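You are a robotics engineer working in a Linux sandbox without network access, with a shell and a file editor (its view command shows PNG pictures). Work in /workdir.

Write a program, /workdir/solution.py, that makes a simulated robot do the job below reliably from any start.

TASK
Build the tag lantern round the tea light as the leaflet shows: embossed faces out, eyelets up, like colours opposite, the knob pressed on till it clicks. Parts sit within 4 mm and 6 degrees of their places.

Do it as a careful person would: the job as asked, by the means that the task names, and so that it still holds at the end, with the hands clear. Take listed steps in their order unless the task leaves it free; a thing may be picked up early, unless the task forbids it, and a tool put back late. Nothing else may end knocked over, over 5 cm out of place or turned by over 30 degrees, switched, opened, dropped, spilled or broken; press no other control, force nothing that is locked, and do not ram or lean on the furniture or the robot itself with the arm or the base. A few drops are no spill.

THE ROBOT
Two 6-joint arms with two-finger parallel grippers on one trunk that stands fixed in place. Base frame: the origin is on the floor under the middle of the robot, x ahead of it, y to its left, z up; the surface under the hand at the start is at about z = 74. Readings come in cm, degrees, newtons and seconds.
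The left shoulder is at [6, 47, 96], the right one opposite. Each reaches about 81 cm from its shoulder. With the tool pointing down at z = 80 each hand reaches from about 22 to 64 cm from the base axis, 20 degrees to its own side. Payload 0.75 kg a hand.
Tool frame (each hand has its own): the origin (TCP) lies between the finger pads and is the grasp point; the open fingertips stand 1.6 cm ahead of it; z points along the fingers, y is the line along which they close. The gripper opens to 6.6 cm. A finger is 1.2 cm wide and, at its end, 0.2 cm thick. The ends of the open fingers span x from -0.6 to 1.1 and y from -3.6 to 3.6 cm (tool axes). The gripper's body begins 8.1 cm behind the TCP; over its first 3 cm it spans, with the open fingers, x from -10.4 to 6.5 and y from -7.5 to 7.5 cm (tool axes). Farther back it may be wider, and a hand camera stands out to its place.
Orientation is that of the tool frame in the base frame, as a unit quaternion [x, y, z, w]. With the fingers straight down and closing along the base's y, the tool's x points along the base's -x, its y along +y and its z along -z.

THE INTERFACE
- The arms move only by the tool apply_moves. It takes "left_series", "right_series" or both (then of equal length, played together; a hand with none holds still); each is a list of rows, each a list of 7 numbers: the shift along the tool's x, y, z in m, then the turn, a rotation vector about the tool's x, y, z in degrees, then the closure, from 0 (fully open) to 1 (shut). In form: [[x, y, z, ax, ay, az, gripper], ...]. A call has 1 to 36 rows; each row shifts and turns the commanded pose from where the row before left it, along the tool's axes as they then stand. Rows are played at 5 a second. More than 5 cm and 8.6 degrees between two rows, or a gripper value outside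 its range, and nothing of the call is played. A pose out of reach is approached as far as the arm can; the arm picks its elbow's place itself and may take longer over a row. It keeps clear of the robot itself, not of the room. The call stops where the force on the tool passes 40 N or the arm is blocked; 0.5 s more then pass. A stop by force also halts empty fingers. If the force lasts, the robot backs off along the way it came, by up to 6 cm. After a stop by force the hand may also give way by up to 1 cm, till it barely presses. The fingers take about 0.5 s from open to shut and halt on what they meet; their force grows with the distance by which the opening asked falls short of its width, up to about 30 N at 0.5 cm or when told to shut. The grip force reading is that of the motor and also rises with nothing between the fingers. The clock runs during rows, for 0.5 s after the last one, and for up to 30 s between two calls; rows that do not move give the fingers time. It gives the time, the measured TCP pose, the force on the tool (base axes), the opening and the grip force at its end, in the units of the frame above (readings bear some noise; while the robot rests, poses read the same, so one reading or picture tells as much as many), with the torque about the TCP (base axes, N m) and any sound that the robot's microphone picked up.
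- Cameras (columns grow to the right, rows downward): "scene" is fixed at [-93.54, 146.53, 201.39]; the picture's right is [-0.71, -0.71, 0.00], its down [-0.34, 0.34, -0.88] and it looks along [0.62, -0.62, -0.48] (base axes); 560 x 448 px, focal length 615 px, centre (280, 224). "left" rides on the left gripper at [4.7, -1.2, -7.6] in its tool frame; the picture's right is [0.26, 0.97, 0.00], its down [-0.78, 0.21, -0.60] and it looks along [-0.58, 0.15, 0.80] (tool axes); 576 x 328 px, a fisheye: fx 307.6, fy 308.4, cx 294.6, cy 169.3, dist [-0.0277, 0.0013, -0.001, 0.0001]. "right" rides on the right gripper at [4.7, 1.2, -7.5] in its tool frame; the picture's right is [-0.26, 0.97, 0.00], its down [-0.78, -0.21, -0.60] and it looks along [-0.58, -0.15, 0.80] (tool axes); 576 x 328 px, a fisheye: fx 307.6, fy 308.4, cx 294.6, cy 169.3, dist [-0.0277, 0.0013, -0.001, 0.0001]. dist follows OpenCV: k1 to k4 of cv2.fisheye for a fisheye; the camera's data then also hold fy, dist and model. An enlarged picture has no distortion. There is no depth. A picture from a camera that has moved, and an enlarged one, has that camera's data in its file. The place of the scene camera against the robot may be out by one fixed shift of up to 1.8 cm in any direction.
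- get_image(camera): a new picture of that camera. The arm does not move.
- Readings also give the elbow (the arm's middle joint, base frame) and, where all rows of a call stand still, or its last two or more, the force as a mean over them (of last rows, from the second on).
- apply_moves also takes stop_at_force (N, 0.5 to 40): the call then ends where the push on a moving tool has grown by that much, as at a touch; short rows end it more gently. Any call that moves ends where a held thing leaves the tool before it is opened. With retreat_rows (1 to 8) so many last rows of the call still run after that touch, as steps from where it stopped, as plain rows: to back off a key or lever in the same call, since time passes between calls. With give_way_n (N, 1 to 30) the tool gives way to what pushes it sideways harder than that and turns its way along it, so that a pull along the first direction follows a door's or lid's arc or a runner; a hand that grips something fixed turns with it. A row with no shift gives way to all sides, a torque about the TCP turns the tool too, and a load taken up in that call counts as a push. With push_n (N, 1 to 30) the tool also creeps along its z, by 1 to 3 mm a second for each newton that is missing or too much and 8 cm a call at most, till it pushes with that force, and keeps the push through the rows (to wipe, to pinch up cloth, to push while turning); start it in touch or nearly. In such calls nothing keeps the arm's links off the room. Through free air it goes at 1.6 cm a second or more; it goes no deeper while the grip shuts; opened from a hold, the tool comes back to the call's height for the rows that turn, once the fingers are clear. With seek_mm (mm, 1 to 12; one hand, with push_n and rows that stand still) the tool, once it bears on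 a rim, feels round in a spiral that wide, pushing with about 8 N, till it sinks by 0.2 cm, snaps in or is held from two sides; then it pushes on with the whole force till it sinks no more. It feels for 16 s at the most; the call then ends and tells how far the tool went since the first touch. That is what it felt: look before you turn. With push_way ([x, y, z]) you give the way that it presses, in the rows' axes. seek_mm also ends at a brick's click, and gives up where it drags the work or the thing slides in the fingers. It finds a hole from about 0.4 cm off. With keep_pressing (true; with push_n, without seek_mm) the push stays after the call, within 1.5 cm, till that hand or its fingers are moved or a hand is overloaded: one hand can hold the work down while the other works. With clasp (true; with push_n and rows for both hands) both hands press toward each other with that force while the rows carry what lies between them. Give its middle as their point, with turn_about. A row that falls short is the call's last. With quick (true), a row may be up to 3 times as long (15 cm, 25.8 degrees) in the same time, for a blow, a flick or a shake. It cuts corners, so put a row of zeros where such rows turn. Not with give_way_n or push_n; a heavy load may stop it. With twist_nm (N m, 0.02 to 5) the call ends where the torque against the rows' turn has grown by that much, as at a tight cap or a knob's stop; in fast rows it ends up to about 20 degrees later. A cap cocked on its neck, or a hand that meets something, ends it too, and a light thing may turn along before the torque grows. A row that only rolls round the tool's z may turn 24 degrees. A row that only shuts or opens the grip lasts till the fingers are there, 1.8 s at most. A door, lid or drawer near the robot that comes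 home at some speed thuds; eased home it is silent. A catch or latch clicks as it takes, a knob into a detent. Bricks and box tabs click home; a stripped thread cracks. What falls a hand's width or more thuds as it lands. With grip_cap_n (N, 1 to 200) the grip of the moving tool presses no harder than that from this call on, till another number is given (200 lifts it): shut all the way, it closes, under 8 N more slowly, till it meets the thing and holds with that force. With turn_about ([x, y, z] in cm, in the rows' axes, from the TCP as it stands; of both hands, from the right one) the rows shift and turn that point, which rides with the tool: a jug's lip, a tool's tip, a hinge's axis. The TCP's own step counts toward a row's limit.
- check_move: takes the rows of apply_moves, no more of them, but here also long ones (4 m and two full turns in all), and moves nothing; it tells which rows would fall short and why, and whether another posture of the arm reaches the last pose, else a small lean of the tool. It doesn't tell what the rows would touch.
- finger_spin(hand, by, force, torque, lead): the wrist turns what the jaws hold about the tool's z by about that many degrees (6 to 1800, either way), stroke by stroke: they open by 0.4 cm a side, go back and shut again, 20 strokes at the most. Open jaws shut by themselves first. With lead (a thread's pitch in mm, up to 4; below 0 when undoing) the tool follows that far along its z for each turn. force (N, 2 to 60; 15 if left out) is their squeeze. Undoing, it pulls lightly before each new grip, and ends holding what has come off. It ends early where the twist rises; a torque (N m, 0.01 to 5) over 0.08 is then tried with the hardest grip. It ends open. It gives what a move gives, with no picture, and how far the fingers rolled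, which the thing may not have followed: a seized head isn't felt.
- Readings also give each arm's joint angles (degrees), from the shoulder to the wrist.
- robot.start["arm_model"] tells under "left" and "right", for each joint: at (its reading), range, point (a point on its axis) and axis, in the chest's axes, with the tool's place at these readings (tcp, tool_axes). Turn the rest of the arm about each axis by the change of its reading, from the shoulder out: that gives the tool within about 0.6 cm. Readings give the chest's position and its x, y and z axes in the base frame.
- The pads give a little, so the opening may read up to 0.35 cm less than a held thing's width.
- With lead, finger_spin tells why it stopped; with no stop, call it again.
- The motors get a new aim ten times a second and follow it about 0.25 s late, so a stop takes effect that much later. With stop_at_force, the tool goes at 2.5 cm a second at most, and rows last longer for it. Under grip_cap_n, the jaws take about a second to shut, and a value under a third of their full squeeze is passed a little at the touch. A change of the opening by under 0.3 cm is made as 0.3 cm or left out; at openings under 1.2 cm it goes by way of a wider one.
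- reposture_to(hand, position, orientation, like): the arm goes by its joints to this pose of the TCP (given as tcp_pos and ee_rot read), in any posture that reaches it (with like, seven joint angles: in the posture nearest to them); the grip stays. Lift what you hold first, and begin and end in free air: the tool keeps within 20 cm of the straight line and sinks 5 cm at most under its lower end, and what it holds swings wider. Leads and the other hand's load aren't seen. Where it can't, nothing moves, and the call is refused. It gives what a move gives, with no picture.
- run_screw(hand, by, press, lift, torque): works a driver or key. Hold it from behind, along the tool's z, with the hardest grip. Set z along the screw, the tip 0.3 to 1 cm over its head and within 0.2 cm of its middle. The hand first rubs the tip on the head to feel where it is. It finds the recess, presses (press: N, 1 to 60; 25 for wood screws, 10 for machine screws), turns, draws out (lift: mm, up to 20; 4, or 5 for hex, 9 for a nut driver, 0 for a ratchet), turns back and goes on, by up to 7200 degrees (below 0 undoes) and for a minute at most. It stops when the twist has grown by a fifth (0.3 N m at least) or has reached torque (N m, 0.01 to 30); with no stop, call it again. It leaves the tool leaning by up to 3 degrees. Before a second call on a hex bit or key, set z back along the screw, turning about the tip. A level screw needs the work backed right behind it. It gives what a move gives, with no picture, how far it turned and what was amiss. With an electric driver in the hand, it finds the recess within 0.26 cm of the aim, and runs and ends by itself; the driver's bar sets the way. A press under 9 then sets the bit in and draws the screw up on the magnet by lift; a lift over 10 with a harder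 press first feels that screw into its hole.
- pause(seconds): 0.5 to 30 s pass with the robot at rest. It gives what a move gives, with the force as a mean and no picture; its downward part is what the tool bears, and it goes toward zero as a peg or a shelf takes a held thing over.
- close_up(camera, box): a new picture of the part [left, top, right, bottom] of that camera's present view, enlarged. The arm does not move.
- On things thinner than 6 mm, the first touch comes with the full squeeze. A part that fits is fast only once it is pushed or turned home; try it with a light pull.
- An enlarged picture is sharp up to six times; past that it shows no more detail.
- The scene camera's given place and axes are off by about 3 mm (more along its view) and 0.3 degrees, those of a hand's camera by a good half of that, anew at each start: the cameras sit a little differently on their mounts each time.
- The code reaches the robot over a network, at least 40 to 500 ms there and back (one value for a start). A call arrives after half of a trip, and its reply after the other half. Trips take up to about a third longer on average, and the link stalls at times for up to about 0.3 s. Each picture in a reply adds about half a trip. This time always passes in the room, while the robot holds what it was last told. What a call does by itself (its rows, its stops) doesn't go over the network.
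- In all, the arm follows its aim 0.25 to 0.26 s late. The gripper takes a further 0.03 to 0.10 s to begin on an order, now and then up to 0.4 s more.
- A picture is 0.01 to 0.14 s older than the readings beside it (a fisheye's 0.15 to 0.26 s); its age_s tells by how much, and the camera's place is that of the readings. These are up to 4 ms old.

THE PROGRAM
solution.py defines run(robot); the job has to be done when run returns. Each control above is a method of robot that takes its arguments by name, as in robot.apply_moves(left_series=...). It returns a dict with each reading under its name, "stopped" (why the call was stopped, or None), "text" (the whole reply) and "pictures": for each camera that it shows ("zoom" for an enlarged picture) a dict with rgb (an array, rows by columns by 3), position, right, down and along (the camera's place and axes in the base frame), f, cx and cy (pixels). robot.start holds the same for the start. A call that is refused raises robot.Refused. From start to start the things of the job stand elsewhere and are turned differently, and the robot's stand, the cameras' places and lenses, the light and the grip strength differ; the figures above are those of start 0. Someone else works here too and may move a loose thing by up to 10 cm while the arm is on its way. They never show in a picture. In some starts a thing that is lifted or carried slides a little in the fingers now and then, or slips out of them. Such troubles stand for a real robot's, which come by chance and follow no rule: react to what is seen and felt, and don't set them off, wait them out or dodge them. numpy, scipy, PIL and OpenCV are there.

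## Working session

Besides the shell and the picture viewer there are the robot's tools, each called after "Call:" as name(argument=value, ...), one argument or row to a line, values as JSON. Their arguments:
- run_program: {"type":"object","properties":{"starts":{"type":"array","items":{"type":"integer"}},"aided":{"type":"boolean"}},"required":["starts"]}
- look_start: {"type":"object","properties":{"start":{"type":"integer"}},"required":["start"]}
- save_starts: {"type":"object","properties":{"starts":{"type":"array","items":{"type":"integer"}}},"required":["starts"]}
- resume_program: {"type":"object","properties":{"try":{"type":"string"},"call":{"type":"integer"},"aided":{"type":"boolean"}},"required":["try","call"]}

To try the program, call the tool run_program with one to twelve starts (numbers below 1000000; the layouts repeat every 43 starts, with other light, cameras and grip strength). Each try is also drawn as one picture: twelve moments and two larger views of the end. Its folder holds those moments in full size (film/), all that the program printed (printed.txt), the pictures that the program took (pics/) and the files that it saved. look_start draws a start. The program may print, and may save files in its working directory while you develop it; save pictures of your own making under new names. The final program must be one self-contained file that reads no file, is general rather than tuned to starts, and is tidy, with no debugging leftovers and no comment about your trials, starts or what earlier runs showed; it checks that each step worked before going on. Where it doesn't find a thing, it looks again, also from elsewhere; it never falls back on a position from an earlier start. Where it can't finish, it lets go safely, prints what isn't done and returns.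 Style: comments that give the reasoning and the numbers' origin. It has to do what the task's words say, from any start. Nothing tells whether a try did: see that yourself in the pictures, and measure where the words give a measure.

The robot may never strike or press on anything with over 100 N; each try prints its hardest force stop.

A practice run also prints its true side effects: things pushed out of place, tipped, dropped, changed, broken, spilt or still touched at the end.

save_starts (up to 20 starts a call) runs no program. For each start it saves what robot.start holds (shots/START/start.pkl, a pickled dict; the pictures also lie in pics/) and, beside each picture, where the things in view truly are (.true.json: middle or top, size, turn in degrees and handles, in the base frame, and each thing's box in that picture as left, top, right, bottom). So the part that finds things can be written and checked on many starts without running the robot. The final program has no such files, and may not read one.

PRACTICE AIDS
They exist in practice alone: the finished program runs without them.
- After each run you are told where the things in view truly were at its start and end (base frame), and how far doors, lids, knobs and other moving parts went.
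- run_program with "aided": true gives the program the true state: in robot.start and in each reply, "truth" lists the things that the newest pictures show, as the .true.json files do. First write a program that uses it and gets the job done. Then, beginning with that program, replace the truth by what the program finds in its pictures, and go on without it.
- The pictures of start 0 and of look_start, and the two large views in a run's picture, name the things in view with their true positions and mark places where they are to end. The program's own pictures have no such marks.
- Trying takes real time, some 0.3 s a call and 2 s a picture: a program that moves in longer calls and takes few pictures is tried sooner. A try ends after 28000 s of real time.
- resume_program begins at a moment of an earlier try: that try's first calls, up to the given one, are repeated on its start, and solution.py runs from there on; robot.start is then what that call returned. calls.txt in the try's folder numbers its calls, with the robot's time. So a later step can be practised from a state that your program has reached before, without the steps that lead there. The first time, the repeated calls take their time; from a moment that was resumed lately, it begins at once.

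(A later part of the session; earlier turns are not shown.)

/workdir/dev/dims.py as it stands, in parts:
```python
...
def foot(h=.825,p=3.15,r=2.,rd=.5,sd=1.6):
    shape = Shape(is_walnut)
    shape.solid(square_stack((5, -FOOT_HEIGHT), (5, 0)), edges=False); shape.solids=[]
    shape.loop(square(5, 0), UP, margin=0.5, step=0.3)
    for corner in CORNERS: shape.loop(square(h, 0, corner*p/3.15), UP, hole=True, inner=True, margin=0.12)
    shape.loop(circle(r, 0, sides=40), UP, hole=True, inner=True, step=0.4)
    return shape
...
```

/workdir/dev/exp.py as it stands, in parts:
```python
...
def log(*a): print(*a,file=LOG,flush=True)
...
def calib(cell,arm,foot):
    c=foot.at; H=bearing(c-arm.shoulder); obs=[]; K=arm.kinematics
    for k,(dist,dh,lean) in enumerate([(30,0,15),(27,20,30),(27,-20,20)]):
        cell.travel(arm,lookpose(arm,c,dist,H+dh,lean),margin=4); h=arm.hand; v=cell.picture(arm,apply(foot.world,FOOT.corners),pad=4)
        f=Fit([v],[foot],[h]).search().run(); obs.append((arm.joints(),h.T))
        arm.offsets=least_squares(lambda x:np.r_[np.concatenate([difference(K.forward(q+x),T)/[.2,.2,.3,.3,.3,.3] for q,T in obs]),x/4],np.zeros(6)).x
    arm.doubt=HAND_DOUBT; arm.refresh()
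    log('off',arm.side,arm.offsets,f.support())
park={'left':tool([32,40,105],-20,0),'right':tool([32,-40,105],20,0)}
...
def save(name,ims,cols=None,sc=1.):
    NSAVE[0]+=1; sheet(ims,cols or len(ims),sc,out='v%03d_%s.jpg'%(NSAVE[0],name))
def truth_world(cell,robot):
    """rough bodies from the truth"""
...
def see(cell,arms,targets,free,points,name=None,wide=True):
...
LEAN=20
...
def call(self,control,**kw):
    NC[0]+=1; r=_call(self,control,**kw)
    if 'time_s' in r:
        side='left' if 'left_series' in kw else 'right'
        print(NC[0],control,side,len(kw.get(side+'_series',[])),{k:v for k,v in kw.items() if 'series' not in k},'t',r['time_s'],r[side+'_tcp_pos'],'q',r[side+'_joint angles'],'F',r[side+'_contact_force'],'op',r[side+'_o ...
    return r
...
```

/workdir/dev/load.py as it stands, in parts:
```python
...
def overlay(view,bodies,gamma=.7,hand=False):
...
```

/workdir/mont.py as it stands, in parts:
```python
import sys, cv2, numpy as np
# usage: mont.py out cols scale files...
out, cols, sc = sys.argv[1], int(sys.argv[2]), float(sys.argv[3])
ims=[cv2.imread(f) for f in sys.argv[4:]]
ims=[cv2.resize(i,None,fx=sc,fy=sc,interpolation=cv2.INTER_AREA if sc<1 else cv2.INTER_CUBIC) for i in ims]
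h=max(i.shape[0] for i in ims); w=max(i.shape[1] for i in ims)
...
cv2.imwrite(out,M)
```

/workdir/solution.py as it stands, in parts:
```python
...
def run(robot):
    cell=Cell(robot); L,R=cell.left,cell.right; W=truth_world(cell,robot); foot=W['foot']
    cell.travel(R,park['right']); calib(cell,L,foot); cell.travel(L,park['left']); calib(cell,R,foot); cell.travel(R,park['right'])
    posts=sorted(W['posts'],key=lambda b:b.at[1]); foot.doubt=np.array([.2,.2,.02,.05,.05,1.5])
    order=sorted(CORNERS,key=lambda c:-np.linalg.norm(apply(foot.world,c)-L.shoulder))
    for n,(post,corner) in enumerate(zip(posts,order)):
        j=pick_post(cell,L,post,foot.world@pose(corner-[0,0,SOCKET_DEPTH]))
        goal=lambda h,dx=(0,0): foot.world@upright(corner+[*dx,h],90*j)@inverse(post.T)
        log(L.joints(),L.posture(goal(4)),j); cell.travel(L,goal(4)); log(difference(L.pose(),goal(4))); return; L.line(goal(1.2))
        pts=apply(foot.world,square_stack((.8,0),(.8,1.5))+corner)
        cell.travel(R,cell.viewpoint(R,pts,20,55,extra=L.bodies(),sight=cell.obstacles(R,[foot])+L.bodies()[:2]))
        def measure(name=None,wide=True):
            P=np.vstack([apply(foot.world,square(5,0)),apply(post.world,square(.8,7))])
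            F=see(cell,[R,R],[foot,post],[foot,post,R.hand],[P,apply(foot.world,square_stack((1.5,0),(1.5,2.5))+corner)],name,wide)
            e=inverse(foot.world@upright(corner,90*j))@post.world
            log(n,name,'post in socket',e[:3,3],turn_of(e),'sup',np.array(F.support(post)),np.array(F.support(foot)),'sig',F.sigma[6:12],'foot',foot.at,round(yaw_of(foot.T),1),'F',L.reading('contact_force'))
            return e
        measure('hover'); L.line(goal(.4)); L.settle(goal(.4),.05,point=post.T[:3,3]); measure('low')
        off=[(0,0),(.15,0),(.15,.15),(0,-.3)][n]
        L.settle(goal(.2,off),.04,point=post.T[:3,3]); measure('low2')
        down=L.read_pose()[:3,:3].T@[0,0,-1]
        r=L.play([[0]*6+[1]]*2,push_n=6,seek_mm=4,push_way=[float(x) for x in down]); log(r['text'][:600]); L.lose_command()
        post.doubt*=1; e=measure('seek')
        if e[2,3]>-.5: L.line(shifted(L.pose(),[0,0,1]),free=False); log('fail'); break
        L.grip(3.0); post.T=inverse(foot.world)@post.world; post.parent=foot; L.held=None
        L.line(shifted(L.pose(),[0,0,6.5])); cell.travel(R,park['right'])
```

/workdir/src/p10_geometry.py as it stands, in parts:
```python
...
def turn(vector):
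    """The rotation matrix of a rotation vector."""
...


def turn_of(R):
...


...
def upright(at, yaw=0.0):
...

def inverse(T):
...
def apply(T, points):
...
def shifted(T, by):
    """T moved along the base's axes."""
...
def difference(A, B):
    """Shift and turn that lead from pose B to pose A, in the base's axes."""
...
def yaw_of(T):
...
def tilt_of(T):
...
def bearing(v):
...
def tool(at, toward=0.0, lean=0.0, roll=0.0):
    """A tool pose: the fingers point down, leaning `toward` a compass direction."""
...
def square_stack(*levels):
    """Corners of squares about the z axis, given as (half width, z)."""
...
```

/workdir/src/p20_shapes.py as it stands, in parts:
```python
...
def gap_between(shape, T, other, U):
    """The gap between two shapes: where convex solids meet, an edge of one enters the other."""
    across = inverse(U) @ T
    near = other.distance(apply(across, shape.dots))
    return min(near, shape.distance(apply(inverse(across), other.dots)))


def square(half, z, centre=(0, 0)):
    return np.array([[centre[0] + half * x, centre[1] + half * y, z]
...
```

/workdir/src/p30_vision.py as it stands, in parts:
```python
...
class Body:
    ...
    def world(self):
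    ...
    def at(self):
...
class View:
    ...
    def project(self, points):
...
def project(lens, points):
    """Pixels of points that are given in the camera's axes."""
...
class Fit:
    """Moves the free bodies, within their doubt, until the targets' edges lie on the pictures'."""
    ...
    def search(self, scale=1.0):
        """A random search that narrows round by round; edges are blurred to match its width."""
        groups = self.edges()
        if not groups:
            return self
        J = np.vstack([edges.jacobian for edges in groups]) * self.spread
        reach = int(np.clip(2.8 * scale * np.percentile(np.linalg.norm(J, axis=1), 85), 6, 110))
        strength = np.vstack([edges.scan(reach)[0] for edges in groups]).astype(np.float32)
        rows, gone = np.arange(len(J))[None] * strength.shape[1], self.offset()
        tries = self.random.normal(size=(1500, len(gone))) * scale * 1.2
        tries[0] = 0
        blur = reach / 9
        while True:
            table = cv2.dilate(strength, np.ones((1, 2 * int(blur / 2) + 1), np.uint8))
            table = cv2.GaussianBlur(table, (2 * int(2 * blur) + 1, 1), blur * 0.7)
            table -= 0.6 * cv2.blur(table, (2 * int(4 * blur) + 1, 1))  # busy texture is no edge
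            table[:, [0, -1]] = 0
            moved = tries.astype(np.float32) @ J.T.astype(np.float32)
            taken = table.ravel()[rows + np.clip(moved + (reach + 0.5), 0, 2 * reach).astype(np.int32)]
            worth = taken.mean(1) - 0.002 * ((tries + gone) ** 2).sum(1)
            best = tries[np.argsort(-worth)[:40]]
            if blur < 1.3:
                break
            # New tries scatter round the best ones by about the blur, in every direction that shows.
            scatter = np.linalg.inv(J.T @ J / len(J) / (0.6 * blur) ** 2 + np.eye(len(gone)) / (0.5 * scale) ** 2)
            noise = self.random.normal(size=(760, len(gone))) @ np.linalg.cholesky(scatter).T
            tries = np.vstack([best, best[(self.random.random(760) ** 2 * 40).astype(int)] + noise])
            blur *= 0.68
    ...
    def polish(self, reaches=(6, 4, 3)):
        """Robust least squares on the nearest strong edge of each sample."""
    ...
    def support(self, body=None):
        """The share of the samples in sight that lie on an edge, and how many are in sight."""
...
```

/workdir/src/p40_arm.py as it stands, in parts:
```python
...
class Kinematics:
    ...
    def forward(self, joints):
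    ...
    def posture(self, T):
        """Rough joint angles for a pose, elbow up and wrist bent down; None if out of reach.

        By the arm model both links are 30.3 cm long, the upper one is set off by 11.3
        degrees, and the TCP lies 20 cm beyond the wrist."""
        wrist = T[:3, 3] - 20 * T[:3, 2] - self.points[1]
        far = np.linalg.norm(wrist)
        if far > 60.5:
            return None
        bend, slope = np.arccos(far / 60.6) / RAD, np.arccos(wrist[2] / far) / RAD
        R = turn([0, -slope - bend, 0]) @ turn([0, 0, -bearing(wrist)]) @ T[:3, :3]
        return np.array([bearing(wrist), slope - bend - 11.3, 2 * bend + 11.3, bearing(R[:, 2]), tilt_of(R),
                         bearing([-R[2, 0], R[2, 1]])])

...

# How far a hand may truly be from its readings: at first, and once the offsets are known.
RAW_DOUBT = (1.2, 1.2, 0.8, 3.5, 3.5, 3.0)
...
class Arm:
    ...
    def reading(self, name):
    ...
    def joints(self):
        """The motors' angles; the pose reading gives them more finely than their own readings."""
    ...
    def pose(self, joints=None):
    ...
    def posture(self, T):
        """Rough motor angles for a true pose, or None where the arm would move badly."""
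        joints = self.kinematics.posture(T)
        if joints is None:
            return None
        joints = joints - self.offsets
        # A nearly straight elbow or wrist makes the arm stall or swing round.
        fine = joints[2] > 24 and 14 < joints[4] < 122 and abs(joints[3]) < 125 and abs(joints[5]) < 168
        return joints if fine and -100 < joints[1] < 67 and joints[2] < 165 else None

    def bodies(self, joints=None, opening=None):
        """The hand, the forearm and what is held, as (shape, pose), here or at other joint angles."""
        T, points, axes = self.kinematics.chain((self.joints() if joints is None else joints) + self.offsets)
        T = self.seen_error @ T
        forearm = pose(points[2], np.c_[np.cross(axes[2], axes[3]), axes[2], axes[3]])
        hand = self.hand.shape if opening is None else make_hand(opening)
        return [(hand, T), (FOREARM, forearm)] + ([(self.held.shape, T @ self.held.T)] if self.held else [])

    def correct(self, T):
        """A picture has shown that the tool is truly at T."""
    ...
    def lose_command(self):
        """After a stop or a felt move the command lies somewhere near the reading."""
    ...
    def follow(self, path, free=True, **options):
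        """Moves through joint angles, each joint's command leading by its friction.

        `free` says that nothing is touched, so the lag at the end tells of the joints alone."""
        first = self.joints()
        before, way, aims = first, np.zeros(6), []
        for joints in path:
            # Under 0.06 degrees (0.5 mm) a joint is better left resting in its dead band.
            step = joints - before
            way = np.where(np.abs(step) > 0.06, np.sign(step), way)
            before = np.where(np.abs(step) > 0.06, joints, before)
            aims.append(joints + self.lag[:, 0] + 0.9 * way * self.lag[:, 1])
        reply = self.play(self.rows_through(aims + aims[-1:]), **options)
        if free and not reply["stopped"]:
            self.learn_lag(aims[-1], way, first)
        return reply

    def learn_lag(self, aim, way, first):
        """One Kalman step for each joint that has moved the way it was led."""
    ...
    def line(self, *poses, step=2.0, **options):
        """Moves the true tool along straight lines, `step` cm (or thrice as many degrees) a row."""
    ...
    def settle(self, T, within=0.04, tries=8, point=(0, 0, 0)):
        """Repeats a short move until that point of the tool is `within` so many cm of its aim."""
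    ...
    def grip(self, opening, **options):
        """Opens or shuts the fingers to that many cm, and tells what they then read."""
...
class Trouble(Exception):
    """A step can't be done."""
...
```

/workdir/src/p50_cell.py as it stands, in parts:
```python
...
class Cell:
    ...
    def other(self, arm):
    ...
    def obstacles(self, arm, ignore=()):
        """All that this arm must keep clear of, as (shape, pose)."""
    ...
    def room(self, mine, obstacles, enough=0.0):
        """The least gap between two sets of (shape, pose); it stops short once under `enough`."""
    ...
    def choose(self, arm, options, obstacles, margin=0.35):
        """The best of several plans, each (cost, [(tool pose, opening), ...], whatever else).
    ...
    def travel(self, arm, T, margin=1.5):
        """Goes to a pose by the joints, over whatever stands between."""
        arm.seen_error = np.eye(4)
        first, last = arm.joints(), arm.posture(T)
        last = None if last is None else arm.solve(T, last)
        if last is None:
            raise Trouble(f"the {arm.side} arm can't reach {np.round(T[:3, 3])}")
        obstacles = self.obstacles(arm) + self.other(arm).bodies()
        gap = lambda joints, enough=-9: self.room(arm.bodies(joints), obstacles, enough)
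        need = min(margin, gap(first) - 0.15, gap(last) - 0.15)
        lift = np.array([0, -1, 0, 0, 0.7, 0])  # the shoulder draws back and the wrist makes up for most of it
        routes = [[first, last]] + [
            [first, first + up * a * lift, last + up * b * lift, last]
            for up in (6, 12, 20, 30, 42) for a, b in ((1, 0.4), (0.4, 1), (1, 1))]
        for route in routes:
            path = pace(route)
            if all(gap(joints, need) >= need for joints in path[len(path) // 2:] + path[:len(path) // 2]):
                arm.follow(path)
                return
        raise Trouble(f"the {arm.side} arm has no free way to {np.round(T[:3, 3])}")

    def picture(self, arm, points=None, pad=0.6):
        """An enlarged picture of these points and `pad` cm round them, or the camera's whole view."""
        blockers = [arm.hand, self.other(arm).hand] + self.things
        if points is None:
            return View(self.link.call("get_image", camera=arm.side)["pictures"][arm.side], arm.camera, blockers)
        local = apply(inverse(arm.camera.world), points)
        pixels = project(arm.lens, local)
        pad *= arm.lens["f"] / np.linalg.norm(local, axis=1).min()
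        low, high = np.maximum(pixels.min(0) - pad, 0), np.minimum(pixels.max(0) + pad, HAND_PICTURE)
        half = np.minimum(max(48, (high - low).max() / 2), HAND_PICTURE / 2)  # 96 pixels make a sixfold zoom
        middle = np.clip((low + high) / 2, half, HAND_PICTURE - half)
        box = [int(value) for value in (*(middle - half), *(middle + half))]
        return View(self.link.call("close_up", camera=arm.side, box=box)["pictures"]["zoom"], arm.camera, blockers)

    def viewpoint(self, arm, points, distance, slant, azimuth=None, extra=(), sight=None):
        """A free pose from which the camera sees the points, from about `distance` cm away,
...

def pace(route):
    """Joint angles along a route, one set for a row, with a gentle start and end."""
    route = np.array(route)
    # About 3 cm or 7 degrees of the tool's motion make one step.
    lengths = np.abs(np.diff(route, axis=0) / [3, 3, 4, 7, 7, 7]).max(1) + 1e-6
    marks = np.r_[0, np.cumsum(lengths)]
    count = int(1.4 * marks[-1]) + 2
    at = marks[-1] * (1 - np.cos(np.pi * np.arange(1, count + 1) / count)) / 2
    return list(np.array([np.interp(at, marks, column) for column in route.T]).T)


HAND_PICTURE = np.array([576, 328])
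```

Call:
run_program(
  starts=[10],
  aided=true,
)

```text
start 10: the program ran to its end; ended at 73 s after 32 calls; force stops 0; side effects: lantern post is still touched; picture: runs/015_start10/film.png
truly, at the start (base frame, cm): lantern foot middle [38.7, -4.3, 75.1], turned 88.0 degrees; battery tea light middle [45.5, 23.1, 76.6], turned 59.0 degrees; grooved post middle [56.0, 34.8, 81.5], turned -86.0 degrees; grooved post middle [56.4, 28.8, 81.5], turned -86.0 degrees; grooved post middle [56.8, 22.8, 81.5], turned -86.0 degrees; grooved post middle [57.2, 16.9, 81.5], turned -86.0 degrees; pink pierced tag middle [49.0, -23.0, 80.2], turned -90.0 degrees; teal pierced tag middle [49.0, -34.0, 80.2], turned -90.0 degrees; pink pierced tag middle [55.0, -34.0, 80.2], turned -90.0 degrees; teal pierced tag middle [55.0, -23.0, 80.2], turned -90.0 degrees; lantern top frame middle [42.4, 37.7, 75.6], turned -155.0 degrees; copper roof middle [33.8, -32.2, 77.5], turned -159.0 degrees; roof knob middle [42.0, -48.1, 75.0], turned -8.0 degrees; lantern tag board middle [45.0, -28.5, 75.5], turned -90.0 degrees; lantern post board middle [48.1, 25.3, 75.1], turned -86.0 degrees; lantern leaflet middle [76.7, -5.0, 87.3], turned -92.0 degrees
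truly, at the end (base frame, cm): lantern foot middle [38.7, -4.3, 75.1], turned 88.0 degrees; battery tea light middle [45.4, 23.1, 76.6], turned 59.0 degrees; grooved post middle [56.0, 34.8, 81.5], turned -86.0 degrees; grooved post middle [56.4, 28.8, 81.5], turned -86.0 degrees; grooved post middle [56.8, 22.8, 81.5], turned -86.0 degrees; grooved post middle [49.7, -1.0, 86.3], turned 166.0 degrees; pink pierced tag middle [49.0, -23.0, 80.2], turned -90.0 degrees; teal pierced tag middle [49.0, -34.0, 80.2], turned -90.0 degrees; pink pierced tag middle [55.0, -34.0, 80.2], turned -90.0 degrees; teal pierced tag middle [55.0, -23.0, 80.2], turned -90.0 degrees; lantern top frame middle [42.4, 37.7, 75.6], turned -155.0 degrees; copper roof middle [33.8, -32.2, 77.5], turned -159.0 degrees; roof knob middle [42.0, -48.1, 75.0], turned -8.0 degrees; lantern post board middle [48.1, 25.3, 75.1], turned -86.0 degrees; lantern leaflet middle [76.7, -5.0, 87.3], turned -92.0 degrees; lantern tag board middle [45.0, -28.5, 75.5], turned -90.0 degrees
```

```bash
cd /workdir && cat runs/015_start10/log.txt; tail -9 runs/015_start10/moves.txt | cut -c1-700
```

```text
off left [ 0.62  0.35 -0.62 -1.88  0.94  0.38] (0.9366422728254461, 260)
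off right [-2.15  0.88 -1.52  3.06  3.91 -4.64] (0.9576690606588936, 260)
pick (0.909803175576328, 159) [57.22 16.81 74.79] -86.11680082404213 0.0862791712709569
grip 1.5 [0.6, -0.4, -0.1]
[ 21.15  44.34  57.99  31.45  67.   -72.63] [-51.61  51.95  42.77 -19.59  62.74  46.49] 2
[   6.57    8.45   -1.91   -2.08  -61.6  -106.44]
24 apply_moves left 2 {} t 53.7 [57.23, 16.92, 84.15] q [21.2, 47.7, 0.0, 63.2, 33.6, 59.4, -78.1] F [-1.1, -0.2, -2.8] op 3.58  ["left joints allow a turn about the tool's z of: [90.0, -250.0]"]
25 apply_moves left 2 {} t 54.7 [57.37, 16.87, 84.3] q [21.2, 47.6, 0.0, 63.0, 33.7, 59.3, -78.6] F [0.0, -0.8, -2.7] op 3.58  ["left joints allow a turn about the tool's z of: [90.0, -250.0]"]
26 apply_moves left 2 {} t 55.7 [57.49, 16.83, 84.55] q [21.2, 47.6, 0.0, 62.5, 33.5, 59.6, -78.1] F [-3.3, 1.9, -2.4] op 3.58  ["left joints allow a turn about the tool's z of: [90.0, -250.0]"]
27 apply_moves left 2 {} t 56.9 [57.5, 16.82, 84.59] q [21.2, 47.6, 0.0, 62.5, 33.5, 59.6, -78.0] F [0.6, -0.4, -0.1] op 1.5  ["left joints allow a turn about the tool's z of: [90.0, -250.0]"]
28 apply_moves left 5 {} t 58.4 [57.48, 16.86, 86.44] q [21.2, 46.3, 0.0, 61.1, 32.5, 62.1, -75.7] F [0.0, 1.1, -3.8] op 1.5  ["left joints allow a turn about the tool's z of: [100.0, -250.0]"]
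29 apply_moves left 4 {} t 59.8 [57.38, 16.82, 89.91] q [21.2, 44.3, 0.0, 58.0, 31.4, 67.0, -72.6] F [-0.2, 0.1, -3.1] op 1.5  ["left joints allow a turn about the tool's z of: [100.0, -240.0]"]
30 apply_moves left 36 {} t 67.8 [52.69, 5.87, 90.14] q [33.6, 47.5, 0.0, 51.3, 27.7, 65.1, 93.1] F [-5.6, 3.7, -0.3] op 1.5  ["left joints allow a turn about the tool's z of: [260.0, -80.0]"]
31 apply_moves left 36 {} t 70.7 [49.37, 0.55, 89.89] q [39.9, 49.2, 0.0, 48.7, 26.0, 63.0, 175.1] F [5.5, -3.4, 1.4] op 1.5  ['left hand out of reach, approached as far as the arm can: row 12 (row 12: joint 6 at its end (1 is at the shoulder); short by 0.6 cm and 6.0 degrees)', "left joints allow a turn about the tool's z of: [350.0, 0.0]"]
32 apply_moves left 8 {} t 72.9 [48.65, 0.92, 88.22] q [39.6, 48.3, 0.0, 53.9, 28.6, 60.0, 175.2] F [9.6, -8.5, -1.4] op 1.5  ["left joints allow a turn about the tool's z of: [350.0, 0.0]"]
```

```bash
cd /workdir && python - <<'E'
p='src/p40_arm.py'; s=open(p).read()
s=s.replace('''        return np.array([bearing(wrist), slope - bend - 11.3, 2 * bend + 11.3, bearing(R[:, 2]), tilt_of(R),
                         bearing([-R[2, 0], R[2, 1]])])''','''        mirror = np.sign(self.axes[0, 2])  # the left arm counts its rolling joints the other way
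        return np.array([mirror * bearing(wrist), slope - bend - 11.3, 2 * bend + 11.3,
                         mirror * bearing(R[:, 2]), tilt_of(R), mirror * bearing([-R[2, 0], R[2, 1]])])''')
s=s.replace('''        if free and not reply["stopped"]:
            self.learn_lag(aims[-1], way, first)
''','''        if free:
            miss = difference(self.pose(), self.pose(path[-1]))
            if reply["stopped"] or np.linalg.norm(miss[:3]) > 2.5 or np.linalg.norm(miss[3:]) > 6:
                self.lose_command()
                raise Trouble(f"the {self.side} arm was held up on its way ({reply['stopped']})")
            self.learn_lag(aims[-1], way, first)
''')
open(p,'w').write(s)
s=open('solution.py').read()
s=s.replace("log(L.joints(),L.posture(goal(4)),j); cell.travel(L,goal(4)); log(difference(L.pose(),goal(4))); return; L.line","cell.travel(L,goal(4)); L.line")
open('solution.py','w').write(s)
s=open('dev/exp.py').read()
s=s.replace("('time_s','left_','right_','chest','truth')","('time_s','left_','right_','chest','truth','left joints allow','right joints allow')")
open('dev/exp.py','w').write(s)
E
python -c "
import sys; sys.path.insert(0,'dev')
from load import *
class Rb: start=pickle.load(open('shots/1/start.pkl','rb'))
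c=Cell(Rb); a=c.left
for k in range(3):
  q=np.array([30,10,80,20,60,-40.])+np.random.randn(6)*15; print(q,a.kinematics.posture(a.kinematics.forward(q)))
"
```

```text
[ 52.81 -26.56  63.99  14.58  91.26 -43.12] [ 52.75 -26.94  64.08  14.66  91.51 -43.05]
[ 27.01  -7.65  80.72   9.35  58.95 -31.32] [ 27.    -8.15  80.84   9.36  59.29 -31.23]
[ 44.03  30.1   67.2   13.2   39.9  -60.19] [ 44.02  29.67  67.36  13.2   40.13 -60.11]
```

Call:
run_program(
  starts=[10],
  aided=true,
)

```text
start 10: the program crashed; ended at 64 s after 30 calls; force stops 0; side effects: lantern post is still touched; lantern post does not stay where it was left; picture: runs/016_start10/film.png
truly, at the start (base frame, cm): lantern foot middle [38.7, -4.3, 75.1], turned 88.0 degrees; battery tea light middle [45.5, 23.1, 76.6], turned 59.0 degrees; grooved post middle [56.0, 34.8, 81.5], turned -86.0 degrees; grooved post middle [56.4, 28.8, 81.5], turned -86.0 degrees; grooved post middle [56.8, 22.8, 81.5], turned -86.0 degrees; grooved post middle [57.2, 16.9, 81.5], turned -86.0 degrees; pink pierced tag middle [49.0, -23.0, 80.2], turned -90.0 degrees; teal pierced tag middle [49.0, -34.0, 80.2], turned -90.0 degrees; pink pierced tag middle [55.0, -34.0, 80.2], turned -90.0 degrees; teal pierced tag middle [55.0, -23.0, 80.2], turned -90.0 degrees; lantern top frame middle [42.4, 37.7, 75.6], turned -155.0 degrees; copper roof middle [33.8, -32.2, 77.5], turned -159.0 degrees; roof knob middle [42.0, -48.1, 75.0], turned -8.0 degrees; lantern tag board middle [45.0, -28.5, 75.5], turned -90.0 degrees; lantern post board middle [48.1, 25.3, 75.1], turned -86.0 degrees; lantern leaflet middle [76.7, -5.0, 87.3], turned -92.0 degrees
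truly, at the end (base frame, cm): lantern foot middle [38.7, -4.3, 75.1], turned 88.0 degrees; battery tea light middle [45.3, 23.2, 76.6], turned 59.0 degrees; grooved post middle [55.8, 34.9, 81.5], turned -86.0 degrees; grooved post middle [56.2, 28.9, 81.5], turned -86.0 degrees; grooved post middle [56.6, 22.9, 81.5], turned -86.0 degrees; grooved post middle [42.2, -7.2, 84.3], turned -92.0 degrees; pink pierced tag middle [49.0, -23.0, 80.2], turned -90.0 degrees; teal pierced tag middle [49.0, -34.0, 80.2], turned -90.0 degrees; pink pierced tag middle [55.0, -34.0, 80.2], turned -90.0 degrees; teal pierced tag middle [55.0, -23.0, 80.2], turned -90.0 degrees; lantern top frame middle [42.3, 37.8, 75.6], turned -156.0 degrees; copper roof middle [33.8, -32.2, 77.5], turned -159.0 degrees; roof knob middle [42.0, -48.1, 75.0], turned -8.0 degrees; lantern tag board middle [45.0, -28.5, 75.5], turned -90.0 degrees; lantern leaflet middle [76.7, -5.0, 87.3], turned -92.0 degrees; lantern post board middle [47.9, 25.3, 75.1], turned -86.0 degrees
Traceback (most recent call last):
  File "solution.py", line 13, in run
    cell.travel(R,cell.viewpoint(R,pts,20,55,extra=L.bodies(),sight=cell.obstacles(R,[foot])+L.bodies()[:2]))
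    ~~~~~~~~~~~^^^^^^^^^^^^^^^^^^^^^^^^^^^^^^^^^^^^^^^^^^^^^^^^^^^^^^^^^^^^^^^^^^^^^^^^^^^^^^^^^^^^^^^^^^^^^^
  File "/workdir/src/p50_cell.py", line 85, in travel
    raise Trouble(f"the {arm.side} arm has no free way to {np.round(T[:3, 3])}")
load.Trouble: the right arm has no free way to [ 38. -16.  84.]
```

```bash
cd /workdir && grep -v "^left_\|^right_" runs/016_start10/log.txt; grep seek_mm runs/016_start10/moves.txt | cut -c1-900; ls runs/016_start10
```

```text
off left [ 0.62  0.36 -0.64 -1.87  0.96  0.42] (0.9303439645317787, 260)
off right [-2.17  0.84 -1.53  3.1   3.92 -4.61] (0.9565131725218051, 260)
pick (0.8606060606060606, 165) [57.16 16.83 74.79] -86.11344361950339 0.13155142631112623
grip 1.5 [-1.8, 0.2, 1.2]
calls.txt
film
film.png
log.txt
moves.txt
pics
printed.txt
solution.py
v001_pick.jpg
```

```bash
cd /workdir && python - <<'E'
p='src/p40_arm.py'; s=open(p).read()
a=s.index('        if joints is None:\n            return None\n        joints = joints - self.offsets'); b=s.index('    def bodies(')
s=s[:a]+'''        return joints - self.offsets if joints is not None and is_easy(joints - self.offsets) else None

'''+s[b:]
s=s.replace('''# How far a hand may''','''def is_easy(joints):
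    """Inside the joints' ranges, and clear of a straight elbow or wrist, where the arm stalls or swings round."""
    return ((joints > [-170, -100, 24, -125, 14, -168]) & (joints < [170, 67, 165, 125, 122, 168])).all()


# How far a hand may''')
open(p,'w').write(s)
p='src/p20_shapes.py'; s=open(p).read()
s=s.replace('''    across = inverse(U) @ T
''','''    across = inverse(U) @ T
    corners = apply(across, shape.corners)
    apart = np.maximum(corners.min(0) - other.high, other.low - corners.max(0)).max()
    if apart > 3:
        return apart
''')
open(p,'w').write(s)
p='src/p50_cell.py'; s=open(p).read()
a=s.index('        gap = lambda joints'); b=s.index('    def picture(')
s=s[:a]+'''        ends = [(arm.pose(joints)[:3, 3], self.room(arm.bodies(joints), obstacles, -9) - 0.15) for joints in (first, last)]

        def is_free(a, b):
            path = pace([a, b])
            for joints in path[len(path) // 2:] + path[:len(path) // 2]:
                mine = arm.bodies(joints)
                # Close to either end the gap may be as narrow as it is there.
                need = min(margin, *(gap + 0.25 * np.linalg.norm(mine[0][1][:3, 3] - at) for at, gap in ends))
                if self.room(mine, obstacles, need) < need:
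                    return False
            return True

        if is_free(first, last):
            return arm.follow(pace([first, last]))
        # Turning points are tried round both ends, ever farther off, and mostly with the shoulder drawn back.
        reached, random = ([first], [last]), np.random.default_rng(0)
        for attempt in range(160):
            own, others = reached[attempt % 2], reached[1 - attempt % 2]
            size = min(1 + attempt // 2, 8)
            via = own[0] + 3 * size * np.array([0, -1, 0, 0, 0.7, 0])
            if attempt >= 8:
                via = via + random.normal(size=6) * size * [1.5, 1.5, 2, 1, 2, 1]
            if is_easy(via) and is_free(own[0], via):
                own.append(via)
                for far in others:
                    if is_free(via, far):
                        route = [own[0], via, far, others[0]]
                        return arm.follow(pace(route[::-1] if attempt % 2 else route))
        raise Trouble(f"the {arm.side} arm has no free way to {np.round(T[:3, 3])}")

'''+s[b:]
a=s.index('def pace(route)'); b=s.index('HAND_PICTURE = ')
s=s[:a]+'''def pace(route):
    """Joint angles along a route, one set for a row; each leg starts and ends gently."""
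    path = []
    for a, b in zip(route, route[1:]):
        # About 3 cm or 7 degrees of the tool's motion make the longest step.
        length = np.abs((b - a) / [3, 3, 4, 7, 7, 7]).max()
        count = int(1.4 * length) + 2 if length > 0 else 0
        path += [a + (b - a) * (1 - np.cos(np.pi * k / count)) / 2 for k in range(1, count + 1)]
    return path or [route[-1]]


'''+s[b:]
open(p,'w').write(s)
E
```

```text
(no output)
```

Call:
run_program(
  starts=[10],
  aided=true,
)

```text
start 10: the program ran to its end; ended at 178 s after 93 calls; force stops 0; side effects: lantern post is still touched; picture: runs/017_start10/film.png
truly, at the start (base frame, cm): lantern foot middle [38.7, -4.3, 75.1], turned 88.0 degrees; battery tea light middle [45.5, 23.1, 76.6], turned 59.0 degrees; grooved post middle [56.0, 34.8, 81.5], turned -86.0 degrees; grooved post middle [56.4, 28.8, 81.5], turned -86.0 degrees; grooved post middle [56.8, 22.8, 81.5], turned -86.0 degrees; grooved post middle [57.2, 16.9, 81.5], turned -86.0 degrees; pink pierced tag middle [49.0, -23.0, 80.2], turned -90.0 degrees; teal pierced tag middle [49.0, -34.0, 80.2], turned -90.0 degrees; pink pierced tag middle [55.0, -34.0, 80.2], turned -90.0 degrees; teal pierced tag middle [55.0, -23.0, 80.2], turned -90.0 degrees; lantern top frame middle [42.4, 37.7, 75.6], turned -155.0 degrees; copper roof middle [33.8, -32.2, 77.5], turned -159.0 degrees; roof knob middle [42.0, -48.1, 75.0], turned -8.0 degrees; lantern tag board middle [45.0, -28.5, 75.5], turned -90.0 degrees; lantern post board middle [48.1, 25.3, 75.1], turned -86.0 degrees; lantern leaflet middle [76.7, -5.0, 87.3], turned -92.0 degrees
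truly, at the end (base frame, cm): lantern foot middle [38.7, -4.4, 75.1], turned 88.0 degrees; battery tea light middle [45.3, 23.1, 76.6], turned 59.0 degrees; grooved post middle [55.9, 34.8, 81.5], turned -87.0 degrees; grooved post middle [56.2, 28.8, 81.5], turned -87.0 degrees; grooved post middle [35.7, -7.4, 82.9], turned 179.0 degrees; grooved post middle [42.2, -8.3, 82.9], turned -93.0 degrees; pink pierced tag middle [49.0, -23.0, 80.2], turned -90.0 degrees; teal pierced tag middle [49.0, -34.0, 80.2], turned -90.0 degrees; pink pierced tag middle [55.0, -34.0, 80.2], turned -90.0 degrees; teal pierced tag middle [55.0, -23.0, 80.2], turned -90.0 degrees; lantern top frame middle [42.3, 37.8, 75.6], turned -156.0 degrees; copper roof middle [33.8, -32.2, 77.5], turned -159.0 degrees; roof knob middle [42.0, -48.1, 75.0], turned -8.0 degrees; lantern tag board middle [45.0, -28.5, 75.5], turned -90.0 degrees; lantern post board middle [47.9, 25.3, 75.1], turned -87.0 degrees; lantern leaflet middle [76.7, -5.0, 87.3], turned -92.0 degrees
```

```bash
cd /workdir && grep -v "^left_\|^right_" runs/017_start10/log.txt; grep seek_mm runs/017_start10/moves.txt | cut -c1-900; ls runs/017_start10
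```

```text
off left [ 0.65  0.35 -0.65 -1.9   0.96  0.42] (0.9290249292097231, 260)
off right [-2.14  0.84 -1.49  3.    3.89 -4.52] (0.9546284540309564, 260)
pick (0.8650806538125341, 172) [57.18 16.83 74.79] -86.06019624517502 0.09311199441853517
grip 1.5 [-9.1, 2.9, 1.3]
0 hover post in socket [-0.62  0.55  1.06] [ 0.38 -0.1   1.04] sup [  0.99 229.  ] [  0.98 338.  ] sig [0.13 0.13 0.05 0.43 0.68 0.56] foot [38.71 -4.46 76.2 ] 87.2 F [0.3, 0.1, 1.7]
0 low post in socket [-0.03  0.21  0.24] [-0.04 -0.4   0.18] sup [  0.77 257.  ] [  0.97 304.  ] sig [0.13 0.13 0.06 0.58 0.91 0.55] foot [38.7  -4.44 76.21] 87.1 F [5.8, -8.1, -1.6]
0 low2 post in socket [-0.03  0.16  0.32] [ 0.12 -0.02  0.03] sup [  0.75 262.  ] [  0.96 310.  ] sig [0.13 0.13 0.06 0.56 0.88 0.56] foot [38.72 -4.45 76.21] 87.1 F [-4.2, 4.9, -2.2]
time_s: 111.5
0 seek post in socket [ 0.62  0.48 -0.86] [ 0.83 -2.33  0.15] sup [  0.97 198.  ] [  0.96 311.  ] sig [0.13 0.13 0.2  0.64 0.95 0.56] foot [38.8  -4.51 76.21] 87.0 F [-4.6, 2.8, 6.6]
pick (0.8539823008849557, 226) [56.7  22.89 74.78] -85.23653248473764 0.14076663692290947
grip 1.54 [3.2, -1.4, 5.1]
1 hover post in socket [-0.38 -0.12  1.03] [-0.13  0.13 -1.11] sup [  0.94 251.  ] [  0.94 356.  ] sig [0.12 0.13 0.05 0.94 0.21 0.54] foot [38.79 -4.51 76.21] 87.1 F [-1.3, 0.4, 1.0]
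1 low post in socket [-0.07 -0.17  0.38] [-0.26  0.12  0.52] sup [  0.8 261. ] [  0.95 341.  ] sig [0.12 0.13 0.06 0.93 0.22 0.56] foot [38.8  -4.49 76.21] 87.2 F [2.8, -3.3, -1.1]
1 low2 post in socket [ 0.03 -0.05  0.24] [-0.2  -0.19  0.14] sup [  0.93 265.  ] [  0.95 339.  ] sig [0.12 0.13 0.05 0.91 0.21 0.53] foot [38.81 -4.46 76.21] 87.2 F [2.4, -5.0, -1.1]
time_s: 176.2
1 seek post in socket [-0.4   0.49 -0.22] [ 1.87  0.14 -0.27] sup [  0.93 214.  ] [  0.94 333.  ] sig [0.12 0.14 0.2  1.08 0.27 0.53] foot [38.91 -4.57 76.21] 87.3 F [-2.3, 2.0, 8.4]
fail
55 apply_moves left 2 {'push_n': 6, 'seek_mm': 4, 'push_way': [0.5066039312378606, 0.007589092280920501, 0.8621454996302519]} t 111.5 [42.03, -8.27, 85.73] q [50.8, 54.2, 0.0, 47.9, 25.5, 54.0, -51.8] F [-4.6, 2.8, 6.6] op 1.5  ['the left tool went since the first touch: [-0.03, 0.17, -0.16]']
90 apply_moves left 2 {'push_n': 6, 'seek_mm': 4, 'push_way': [0.3643467721676714, 0.023187268620223467, 0.9309746399257786]} t 176.2 [35.83, -7.79, 85.73] q [57.2, 48.6, 0.0, 55.6, 15.9, 56.8, -40.5] F [-2.3, 2.0, 8.4] op 1.5  ['the left tool went since the first touch: [0.11, -0.04, -0.19]']
calls.txt
film
film.png
log.txt
moves.txt
pics
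printed.txt
solution.py
v001_pick.jpg
v002_hover.jpg
v003_low.jpg
v004_low2.jpg
v005_seek.jpg
v006_pick.jpg
v007_hover.jpg
v008_low.jpg
v009_low2.jpg
v010_seek.jpg
```

```bash
cd /workdir/runs/017_start10 && python ../../mont.py /tmp/a.png 1 0.9 v003_low.jpg v005_seek.jpg v010_seek.jpg
```

```text
(no output)
```

View /tmp/a.png

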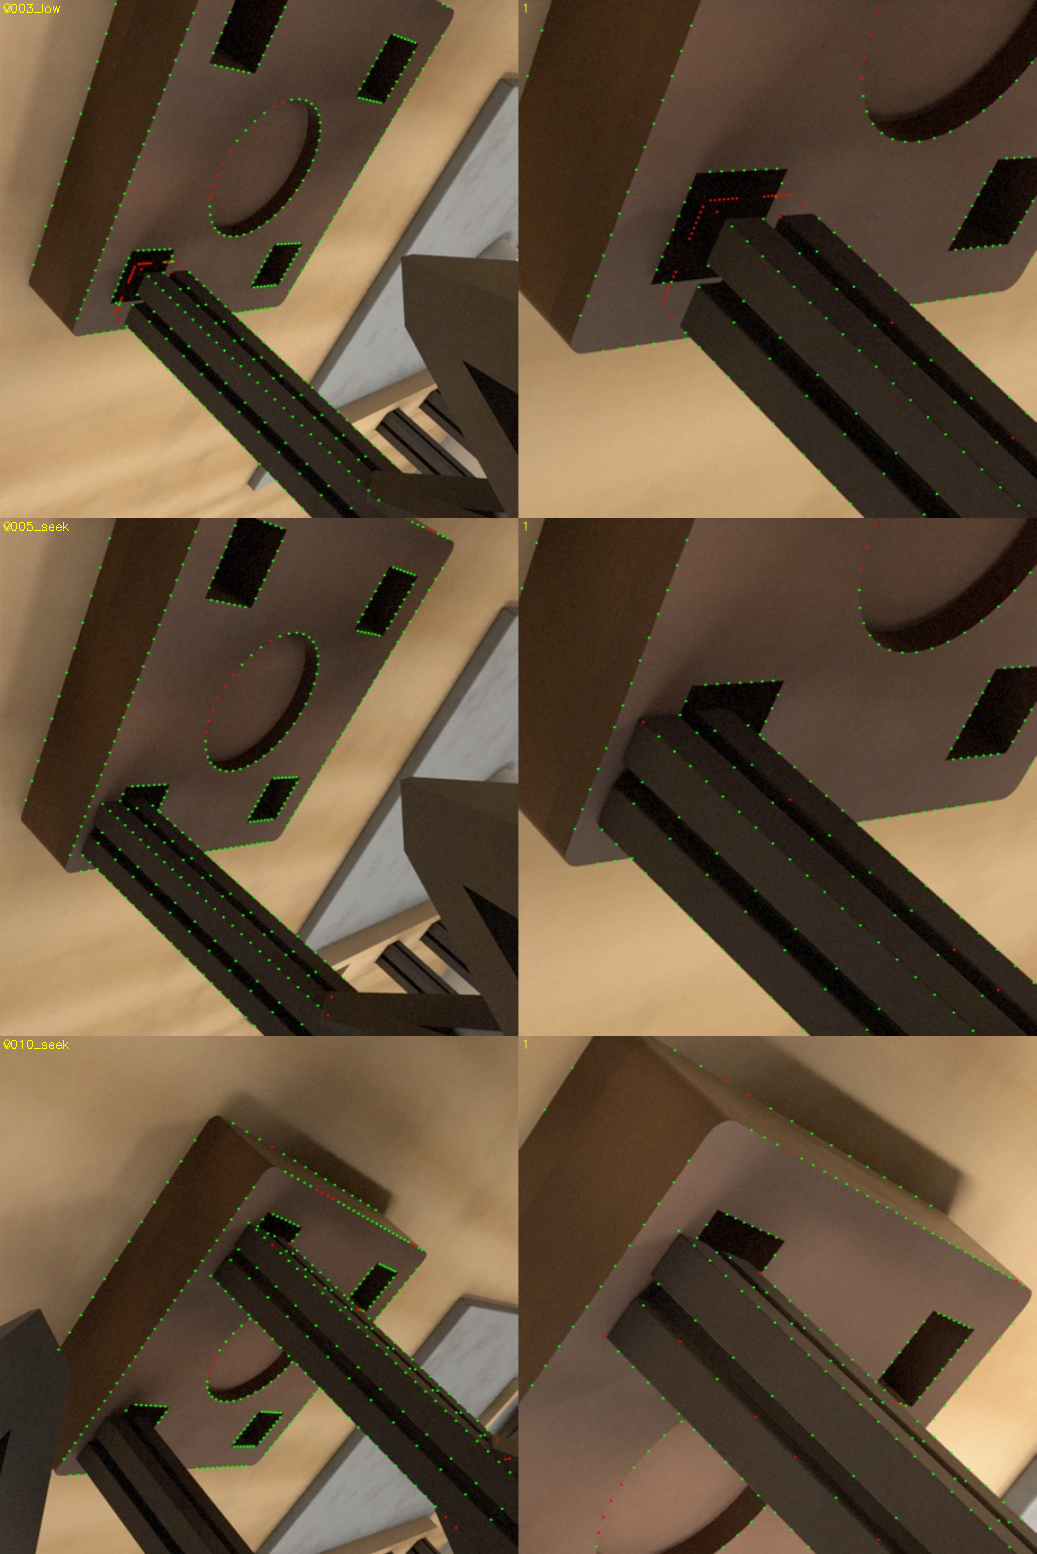

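```bash
cd /workdir && python - <<'E'
p='src/p30_vision.py'; s=open(p).read()
s=s.replace('''        tries = self.random.normal(size=(1500''','''        # The few samples that alone tell of some direction count more than the many that say the same.
        weight = np.sqrt((J @ np.linalg.inv(J.T @ J + 4 * np.eye(len(gone))) * J).sum(1) + 1e-9)
        weight = (weight / weight.sum()).astype(np.float32)
        tries = self.random.normal(size=(1500''')
s=s.replace("worth = taken.mean(1) - 0.002 * ((tries + gone) ** 2).sum(1)","worth = taken @ weight - 0.0015 * ((tries + gone) ** 2).sum(1)")
open(p,'w').write(s)
E
cat >> dev/exp.py <<'E'
def in_view(arm,points,border=6):
    local=apply(inverse(arm.camera.world),points); u=project(arm.lens,local)
    return (local[:,2]>1)&((u>border)&(u<HAND_PICTURE-border)).all(1)
def shots(cell,arm,wide,focus):
    V=[]
    for P in (wide,focus):
        P=P[in_view(arm,P)]
        if len(P)>1: V.append(cell.picture(arm,P))
    return V
def measure(cell,arm,base,focus,earlier=(),name=None):
    held=arm.held; other=cell.other(arm); foot=base[0]
    wide=np.vstack([apply(b.world,b.shape.dots) for b in base+[held]])
    own,side=shots(cell,arm,wide,focus),shots(cell,other,wide,focus)
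    Fit(side,base,[foot]).search(); Fit(side,base,[other.hand]).run()
    V=own+side+list(earlier)
    if own: Fit(own,[held],[held]).run()
    Fit(V,base+[held],[arm.hand]).search(1.3).search(.4); Fit(V,[held],[held]).search(.7).polish()
    F=Fit(V,base+[held],[held,arm.hand,foot]+list(dict.fromkeys(v.camera.parent for v in side+list(earlier)))).polish((6,4,3,3))
    arm.correct(arm.hand.T); other.correct(other.hand.T)
    if name: save(name,[overlay(v,base+[held]) for v in V])
    return F
def post_grasps(post,socket):
    for k,(lean,d),j in itertools.product(range(4),((10,8.5),(20,6.2),(30,4.7),(40,3.7)),range(4)):
        G=tool([0,0,d],90*k,lean); P=post.world@G; Q=socket@upright((0,0,0),90*j)
        back=-P[:3,2]*7
        yield (abs(lean-LEAN)/40,[(P,3.4),(shifted(P,back),3.4),(shifted(P,[0,0,4]),1.6),(Q@G,3.0),(shifted(Q@G,[0,0,6.5]),3.0)],G,j)
def pick_post(cell,arm,post,socket):
    (P,H,_,Q,QH),G,j=cell.choose(arm,post_grasps(post,socket),cell.obstacles(arm,[post])); log('G',G[2,3])
    arm.grip(3.4); cell.travel(arm,H); post.doubt=np.array([.3,.3,.1,.7,.7,3])
    top=lambda: (lambda P:P[in_view(arm,P)])(apply(post.world,POST.dots))
    F=see(cell,[arm],[post],[post,arm.hand],[top()]); arm.line(post.world@G@pose([0,0,-3]))
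    post.doubt*=.3; F=see(cell,[arm],[post],[post,arm.hand],[top()],'pick'); log('pick',F.support(),post.at,yaw_of(post.T),tilt_of(post.T))
    arm.line(post.world@G); arm.settle(post.world@G,.1); log('grip',arm.grip(0),arm.reading('contact_force'))
    post.T=inverse(G); post.parent=arm.hand; arm.held=post; post.doubt=np.array([.15,.15,.15,1.5,1.5,1.5])
    arm.line(shifted(arm.pose(),[0,0,2.2]),step=.8,free=False); arm.line(shifted(arm.pose(),[0,0,2]))
    return j
E
cat > solution.py <<'E'
import sys; sys.path.insert(0,'/workdir/dev')
from exp import *
def run(robot):
    cell=Cell(robot); L,R=cell.left,cell.right; W=truth_world(cell,robot); foot=W['foot']
    cell.travel(R,park['right']); calib(cell,L,foot); cell.travel(L,park['left']); calib(cell,R,foot); cell.travel(R,park['right'])
    posts=sorted(W['posts'],key=lambda b:b.at[1]); foot.doubt=np.array([.2,.2,.02,.05,.05,1.5])
    order=sorted(CORNERS,key=lambda c:-np.linalg.norm(apply(foot.world,c)-L.shoulder)); base=[foot]
    for n,(post,corner) in enumerate(zip(posts,order)):
        j=pick_post(cell,L,post,foot.world@pose(corner-[0,0,SOCKET_DEPTH]))
        u=np.sign(corner); axis=np.cross(UP,u)
        def goal(h,inset=0,tilt=0):
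            return foot.world@pose(corner+u*(.8-inset)+h*UP,turn(axis*tilt))@upright(-u*.8,90*j)@inverse(post.T)
        def state(name,F):
            e=inverse(foot.world)@post.world@upright((0,0,0),-90*j)
            log(n,name,'inset',-(apply(e,u*.8)-corner-u*.8)*[*u[:2],-1],turn_of(e),'sup',np.array(F.support(post)),np.array(F.support(foot)),'foot',foot.at,round(yaw_of(foot.T),1),'F',L.reading('contact_force'),'inhand',post.T[:3,3])
        cell.travel(L,goal(3.5)); L.line(goal(1.0,.25,8))
        pts=apply(foot.world,square_stack((.8,0),(.8,1.5))+corner); H=bearing(L.pose()[:3,2])
        cell.travel(R,cell.viewpoint(R,pts,20,58,[H+90,H-90],extra=L.bodies(),sight=cell.obstacles(R,[foot])+L.bodies()[:2]))
        focus=lambda:apply(foot.world,square_stack((1.5,0),(1.5,2.5))+corner)
        state('hover',measure(cell,L,base,focus(),name='hover'))
        L.line(goal(.3,.25,8)); L.settle(goal(.3,.25,8),.08,point=post.T[:3,3]); state('low',measure(cell,L,base,focus(),name='low'))
        for k,g in enumerate([(-.25,.25,8),(-.3,-.12,8),(-.6,-.2,5),(-1.1,-.2,1),(-1.9,-.15,0)]):
            L.line(goal(*g),step=.25,free=False); keep=foot.T; e=difference(L.pose(),goal(*g))
            state('s%d'%k,measure(cell,L,base,focus(),name='s%d'%k)); log('   miss',e); 
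            if k<4: foot.T=keep
        e=inverse(foot.world)@post.world
        if e[2,3]>-.5: L.line(shifted(L.pose(),[0,0,1]),free=False); log('fail'); break
        L.grip(3.0); post.T=inverse(foot.world)@post.world; post.parent=foot; L.held=None; base.append(post)
        L.line(shifted(L.pose(),[0,0,13.5-(L.pose()[2,3]-post.at[2])])); cell.travel(R,park['right'])
E
```

```text
(no output)
```

Call:
run_program(
  starts=[10],
  aided=true,
)

```text
start 10: the program crashed; ended at 68 s after 27 calls; force stops 0; side effects: lantern post is still touched; picture: runs/018_start10/film.png
truly, at the start (base frame, cm): lantern foot middle [38.7, -4.3, 75.1], turned 88.0 degrees; battery tea light middle [45.5, 23.1, 76.6], turned 59.0 degrees; grooved post middle [56.0, 34.8, 81.5], turned -86.0 degrees; grooved post middle [56.4, 28.8, 81.5], turned -86.0 degrees; grooved post middle [56.8, 22.8, 81.5], turned -86.0 degrees; grooved post middle [57.2, 16.9, 81.5], turned -86.0 degrees; pink pierced tag middle [49.0, -23.0, 80.2], turned -90.0 degrees; teal pierced tag middle [49.0, -34.0, 80.2], turned -90.0 degrees; pink pierced tag middle [55.0, -34.0, 80.2], turned -90.0 degrees; teal pierced tag middle [55.0, -23.0, 80.2], turned -90.0 degrees; lantern top frame middle [42.4, 37.7, 75.6], turned -155.0 degrees; copper roof middle [33.8, -32.2, 77.5], turned -159.0 degrees; roof knob middle [42.0, -48.1, 75.0], turned -8.0 degrees; lantern tag board middle [45.0, -28.5, 75.5], turned -90.0 degrees; lantern post board middle [48.1, 25.3, 75.1], turned -86.0 degrees; lantern leaflet middle [76.7, -5.0, 87.3], turned -92.0 degrees
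truly, at the end (base frame, cm): lantern foot middle [38.7, -4.3, 75.1], turned 88.0 degrees; battery tea light middle [44.8, 23.4, 76.6], turned 59.0 degrees; grooved post middle [55.5, 35.0, 81.5], turned -87.0 degrees; grooved post middle [55.8, 29.1, 81.5], turned -87.0 degrees; grooved post middle [56.1, 23.1, 81.5], turned -87.0 degrees; grooved post middle [42.1, -7.0, 86.4], turned 178.0 degrees; pink pierced tag middle [49.0, -23.0, 80.2], turned -90.0 degrees; teal pierced tag middle [49.0, -34.0, 80.2], turned -90.0 degrees; pink pierced tag middle [55.0, -34.0, 80.2], turned -90.0 degrees; teal pierced tag middle [55.0, -23.0, 80.2], turned -90.0 degrees; lantern top frame middle [42.0, 38.0, 75.6], turned -158.0 degrees; copper roof middle [33.8, -32.2, 77.5], turned -159.0 degrees; roof knob middle [42.0, -48.1, 75.0], turned -8.0 degrees; lantern tag board middle [45.0, -28.5, 75.5], turned -90.0 degrees; lantern leaflet middle [76.7, -5.0, 87.3], turned -92.0 degrees; lantern post board middle [47.5, 25.6, 75.1], turned -87.0 degrees
Traceback (most recent call last):
  File "solution.py", line 16, in run
    cell.travel(L,goal(3.5)); L.line(goal(1.0,.25,8))
                              ~~~~~~^^^^^^^^^^^^^^^^^
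  File "/workdir/src/p40_arm.py", line 227, in line
    raise Trouble(f"the {self.side} arm can't reach {np.round(T[:3, 3])}")
load.Trouble: the left arm can't reach [42. -8. 82.]
```

```bash
cd /workdir && cat runs/018_start10/log.txt; grep STOP runs/018_start10/moves.txt | cut -c1-900
```

```text
off left [ 0.64  0.32 -0.6  -1.9   0.87  0.43] (0.9352286836024599, 260)
off right [-2.12  0.87 -1.5   2.95  3.87 -4.47] (0.9551814303431294, 260)
G 4.7
pick (0.6905748039025765, 239) [57.32 17.   74.79] -85.57341415024109 0.1769282063211286
grip 1.5 [-0.2, -0.5, 0.2]
```

```bash
cd /workdir && python - <<'E'
s=open('solution.py').read()
s=s.replace("u=np.sign(corner); axis","u=min((np.sign(c) for c in CORNERS),key=lambda c:(foot.world[:3,:3]@c)@(foot.at-L.shoulder)); axis")
s=s.replace("(-.3,-.12,8),(-.6,-.2,5),(-1.1,-.2,1),(-1.9,-.15,0)","(-.3,-.1,8),(-.6,-.12,5),(-1.1,-.12,1),(-1.9,-.1,0)")
open('solution.py','w').write(s)
E
```

```text
(no output)
```

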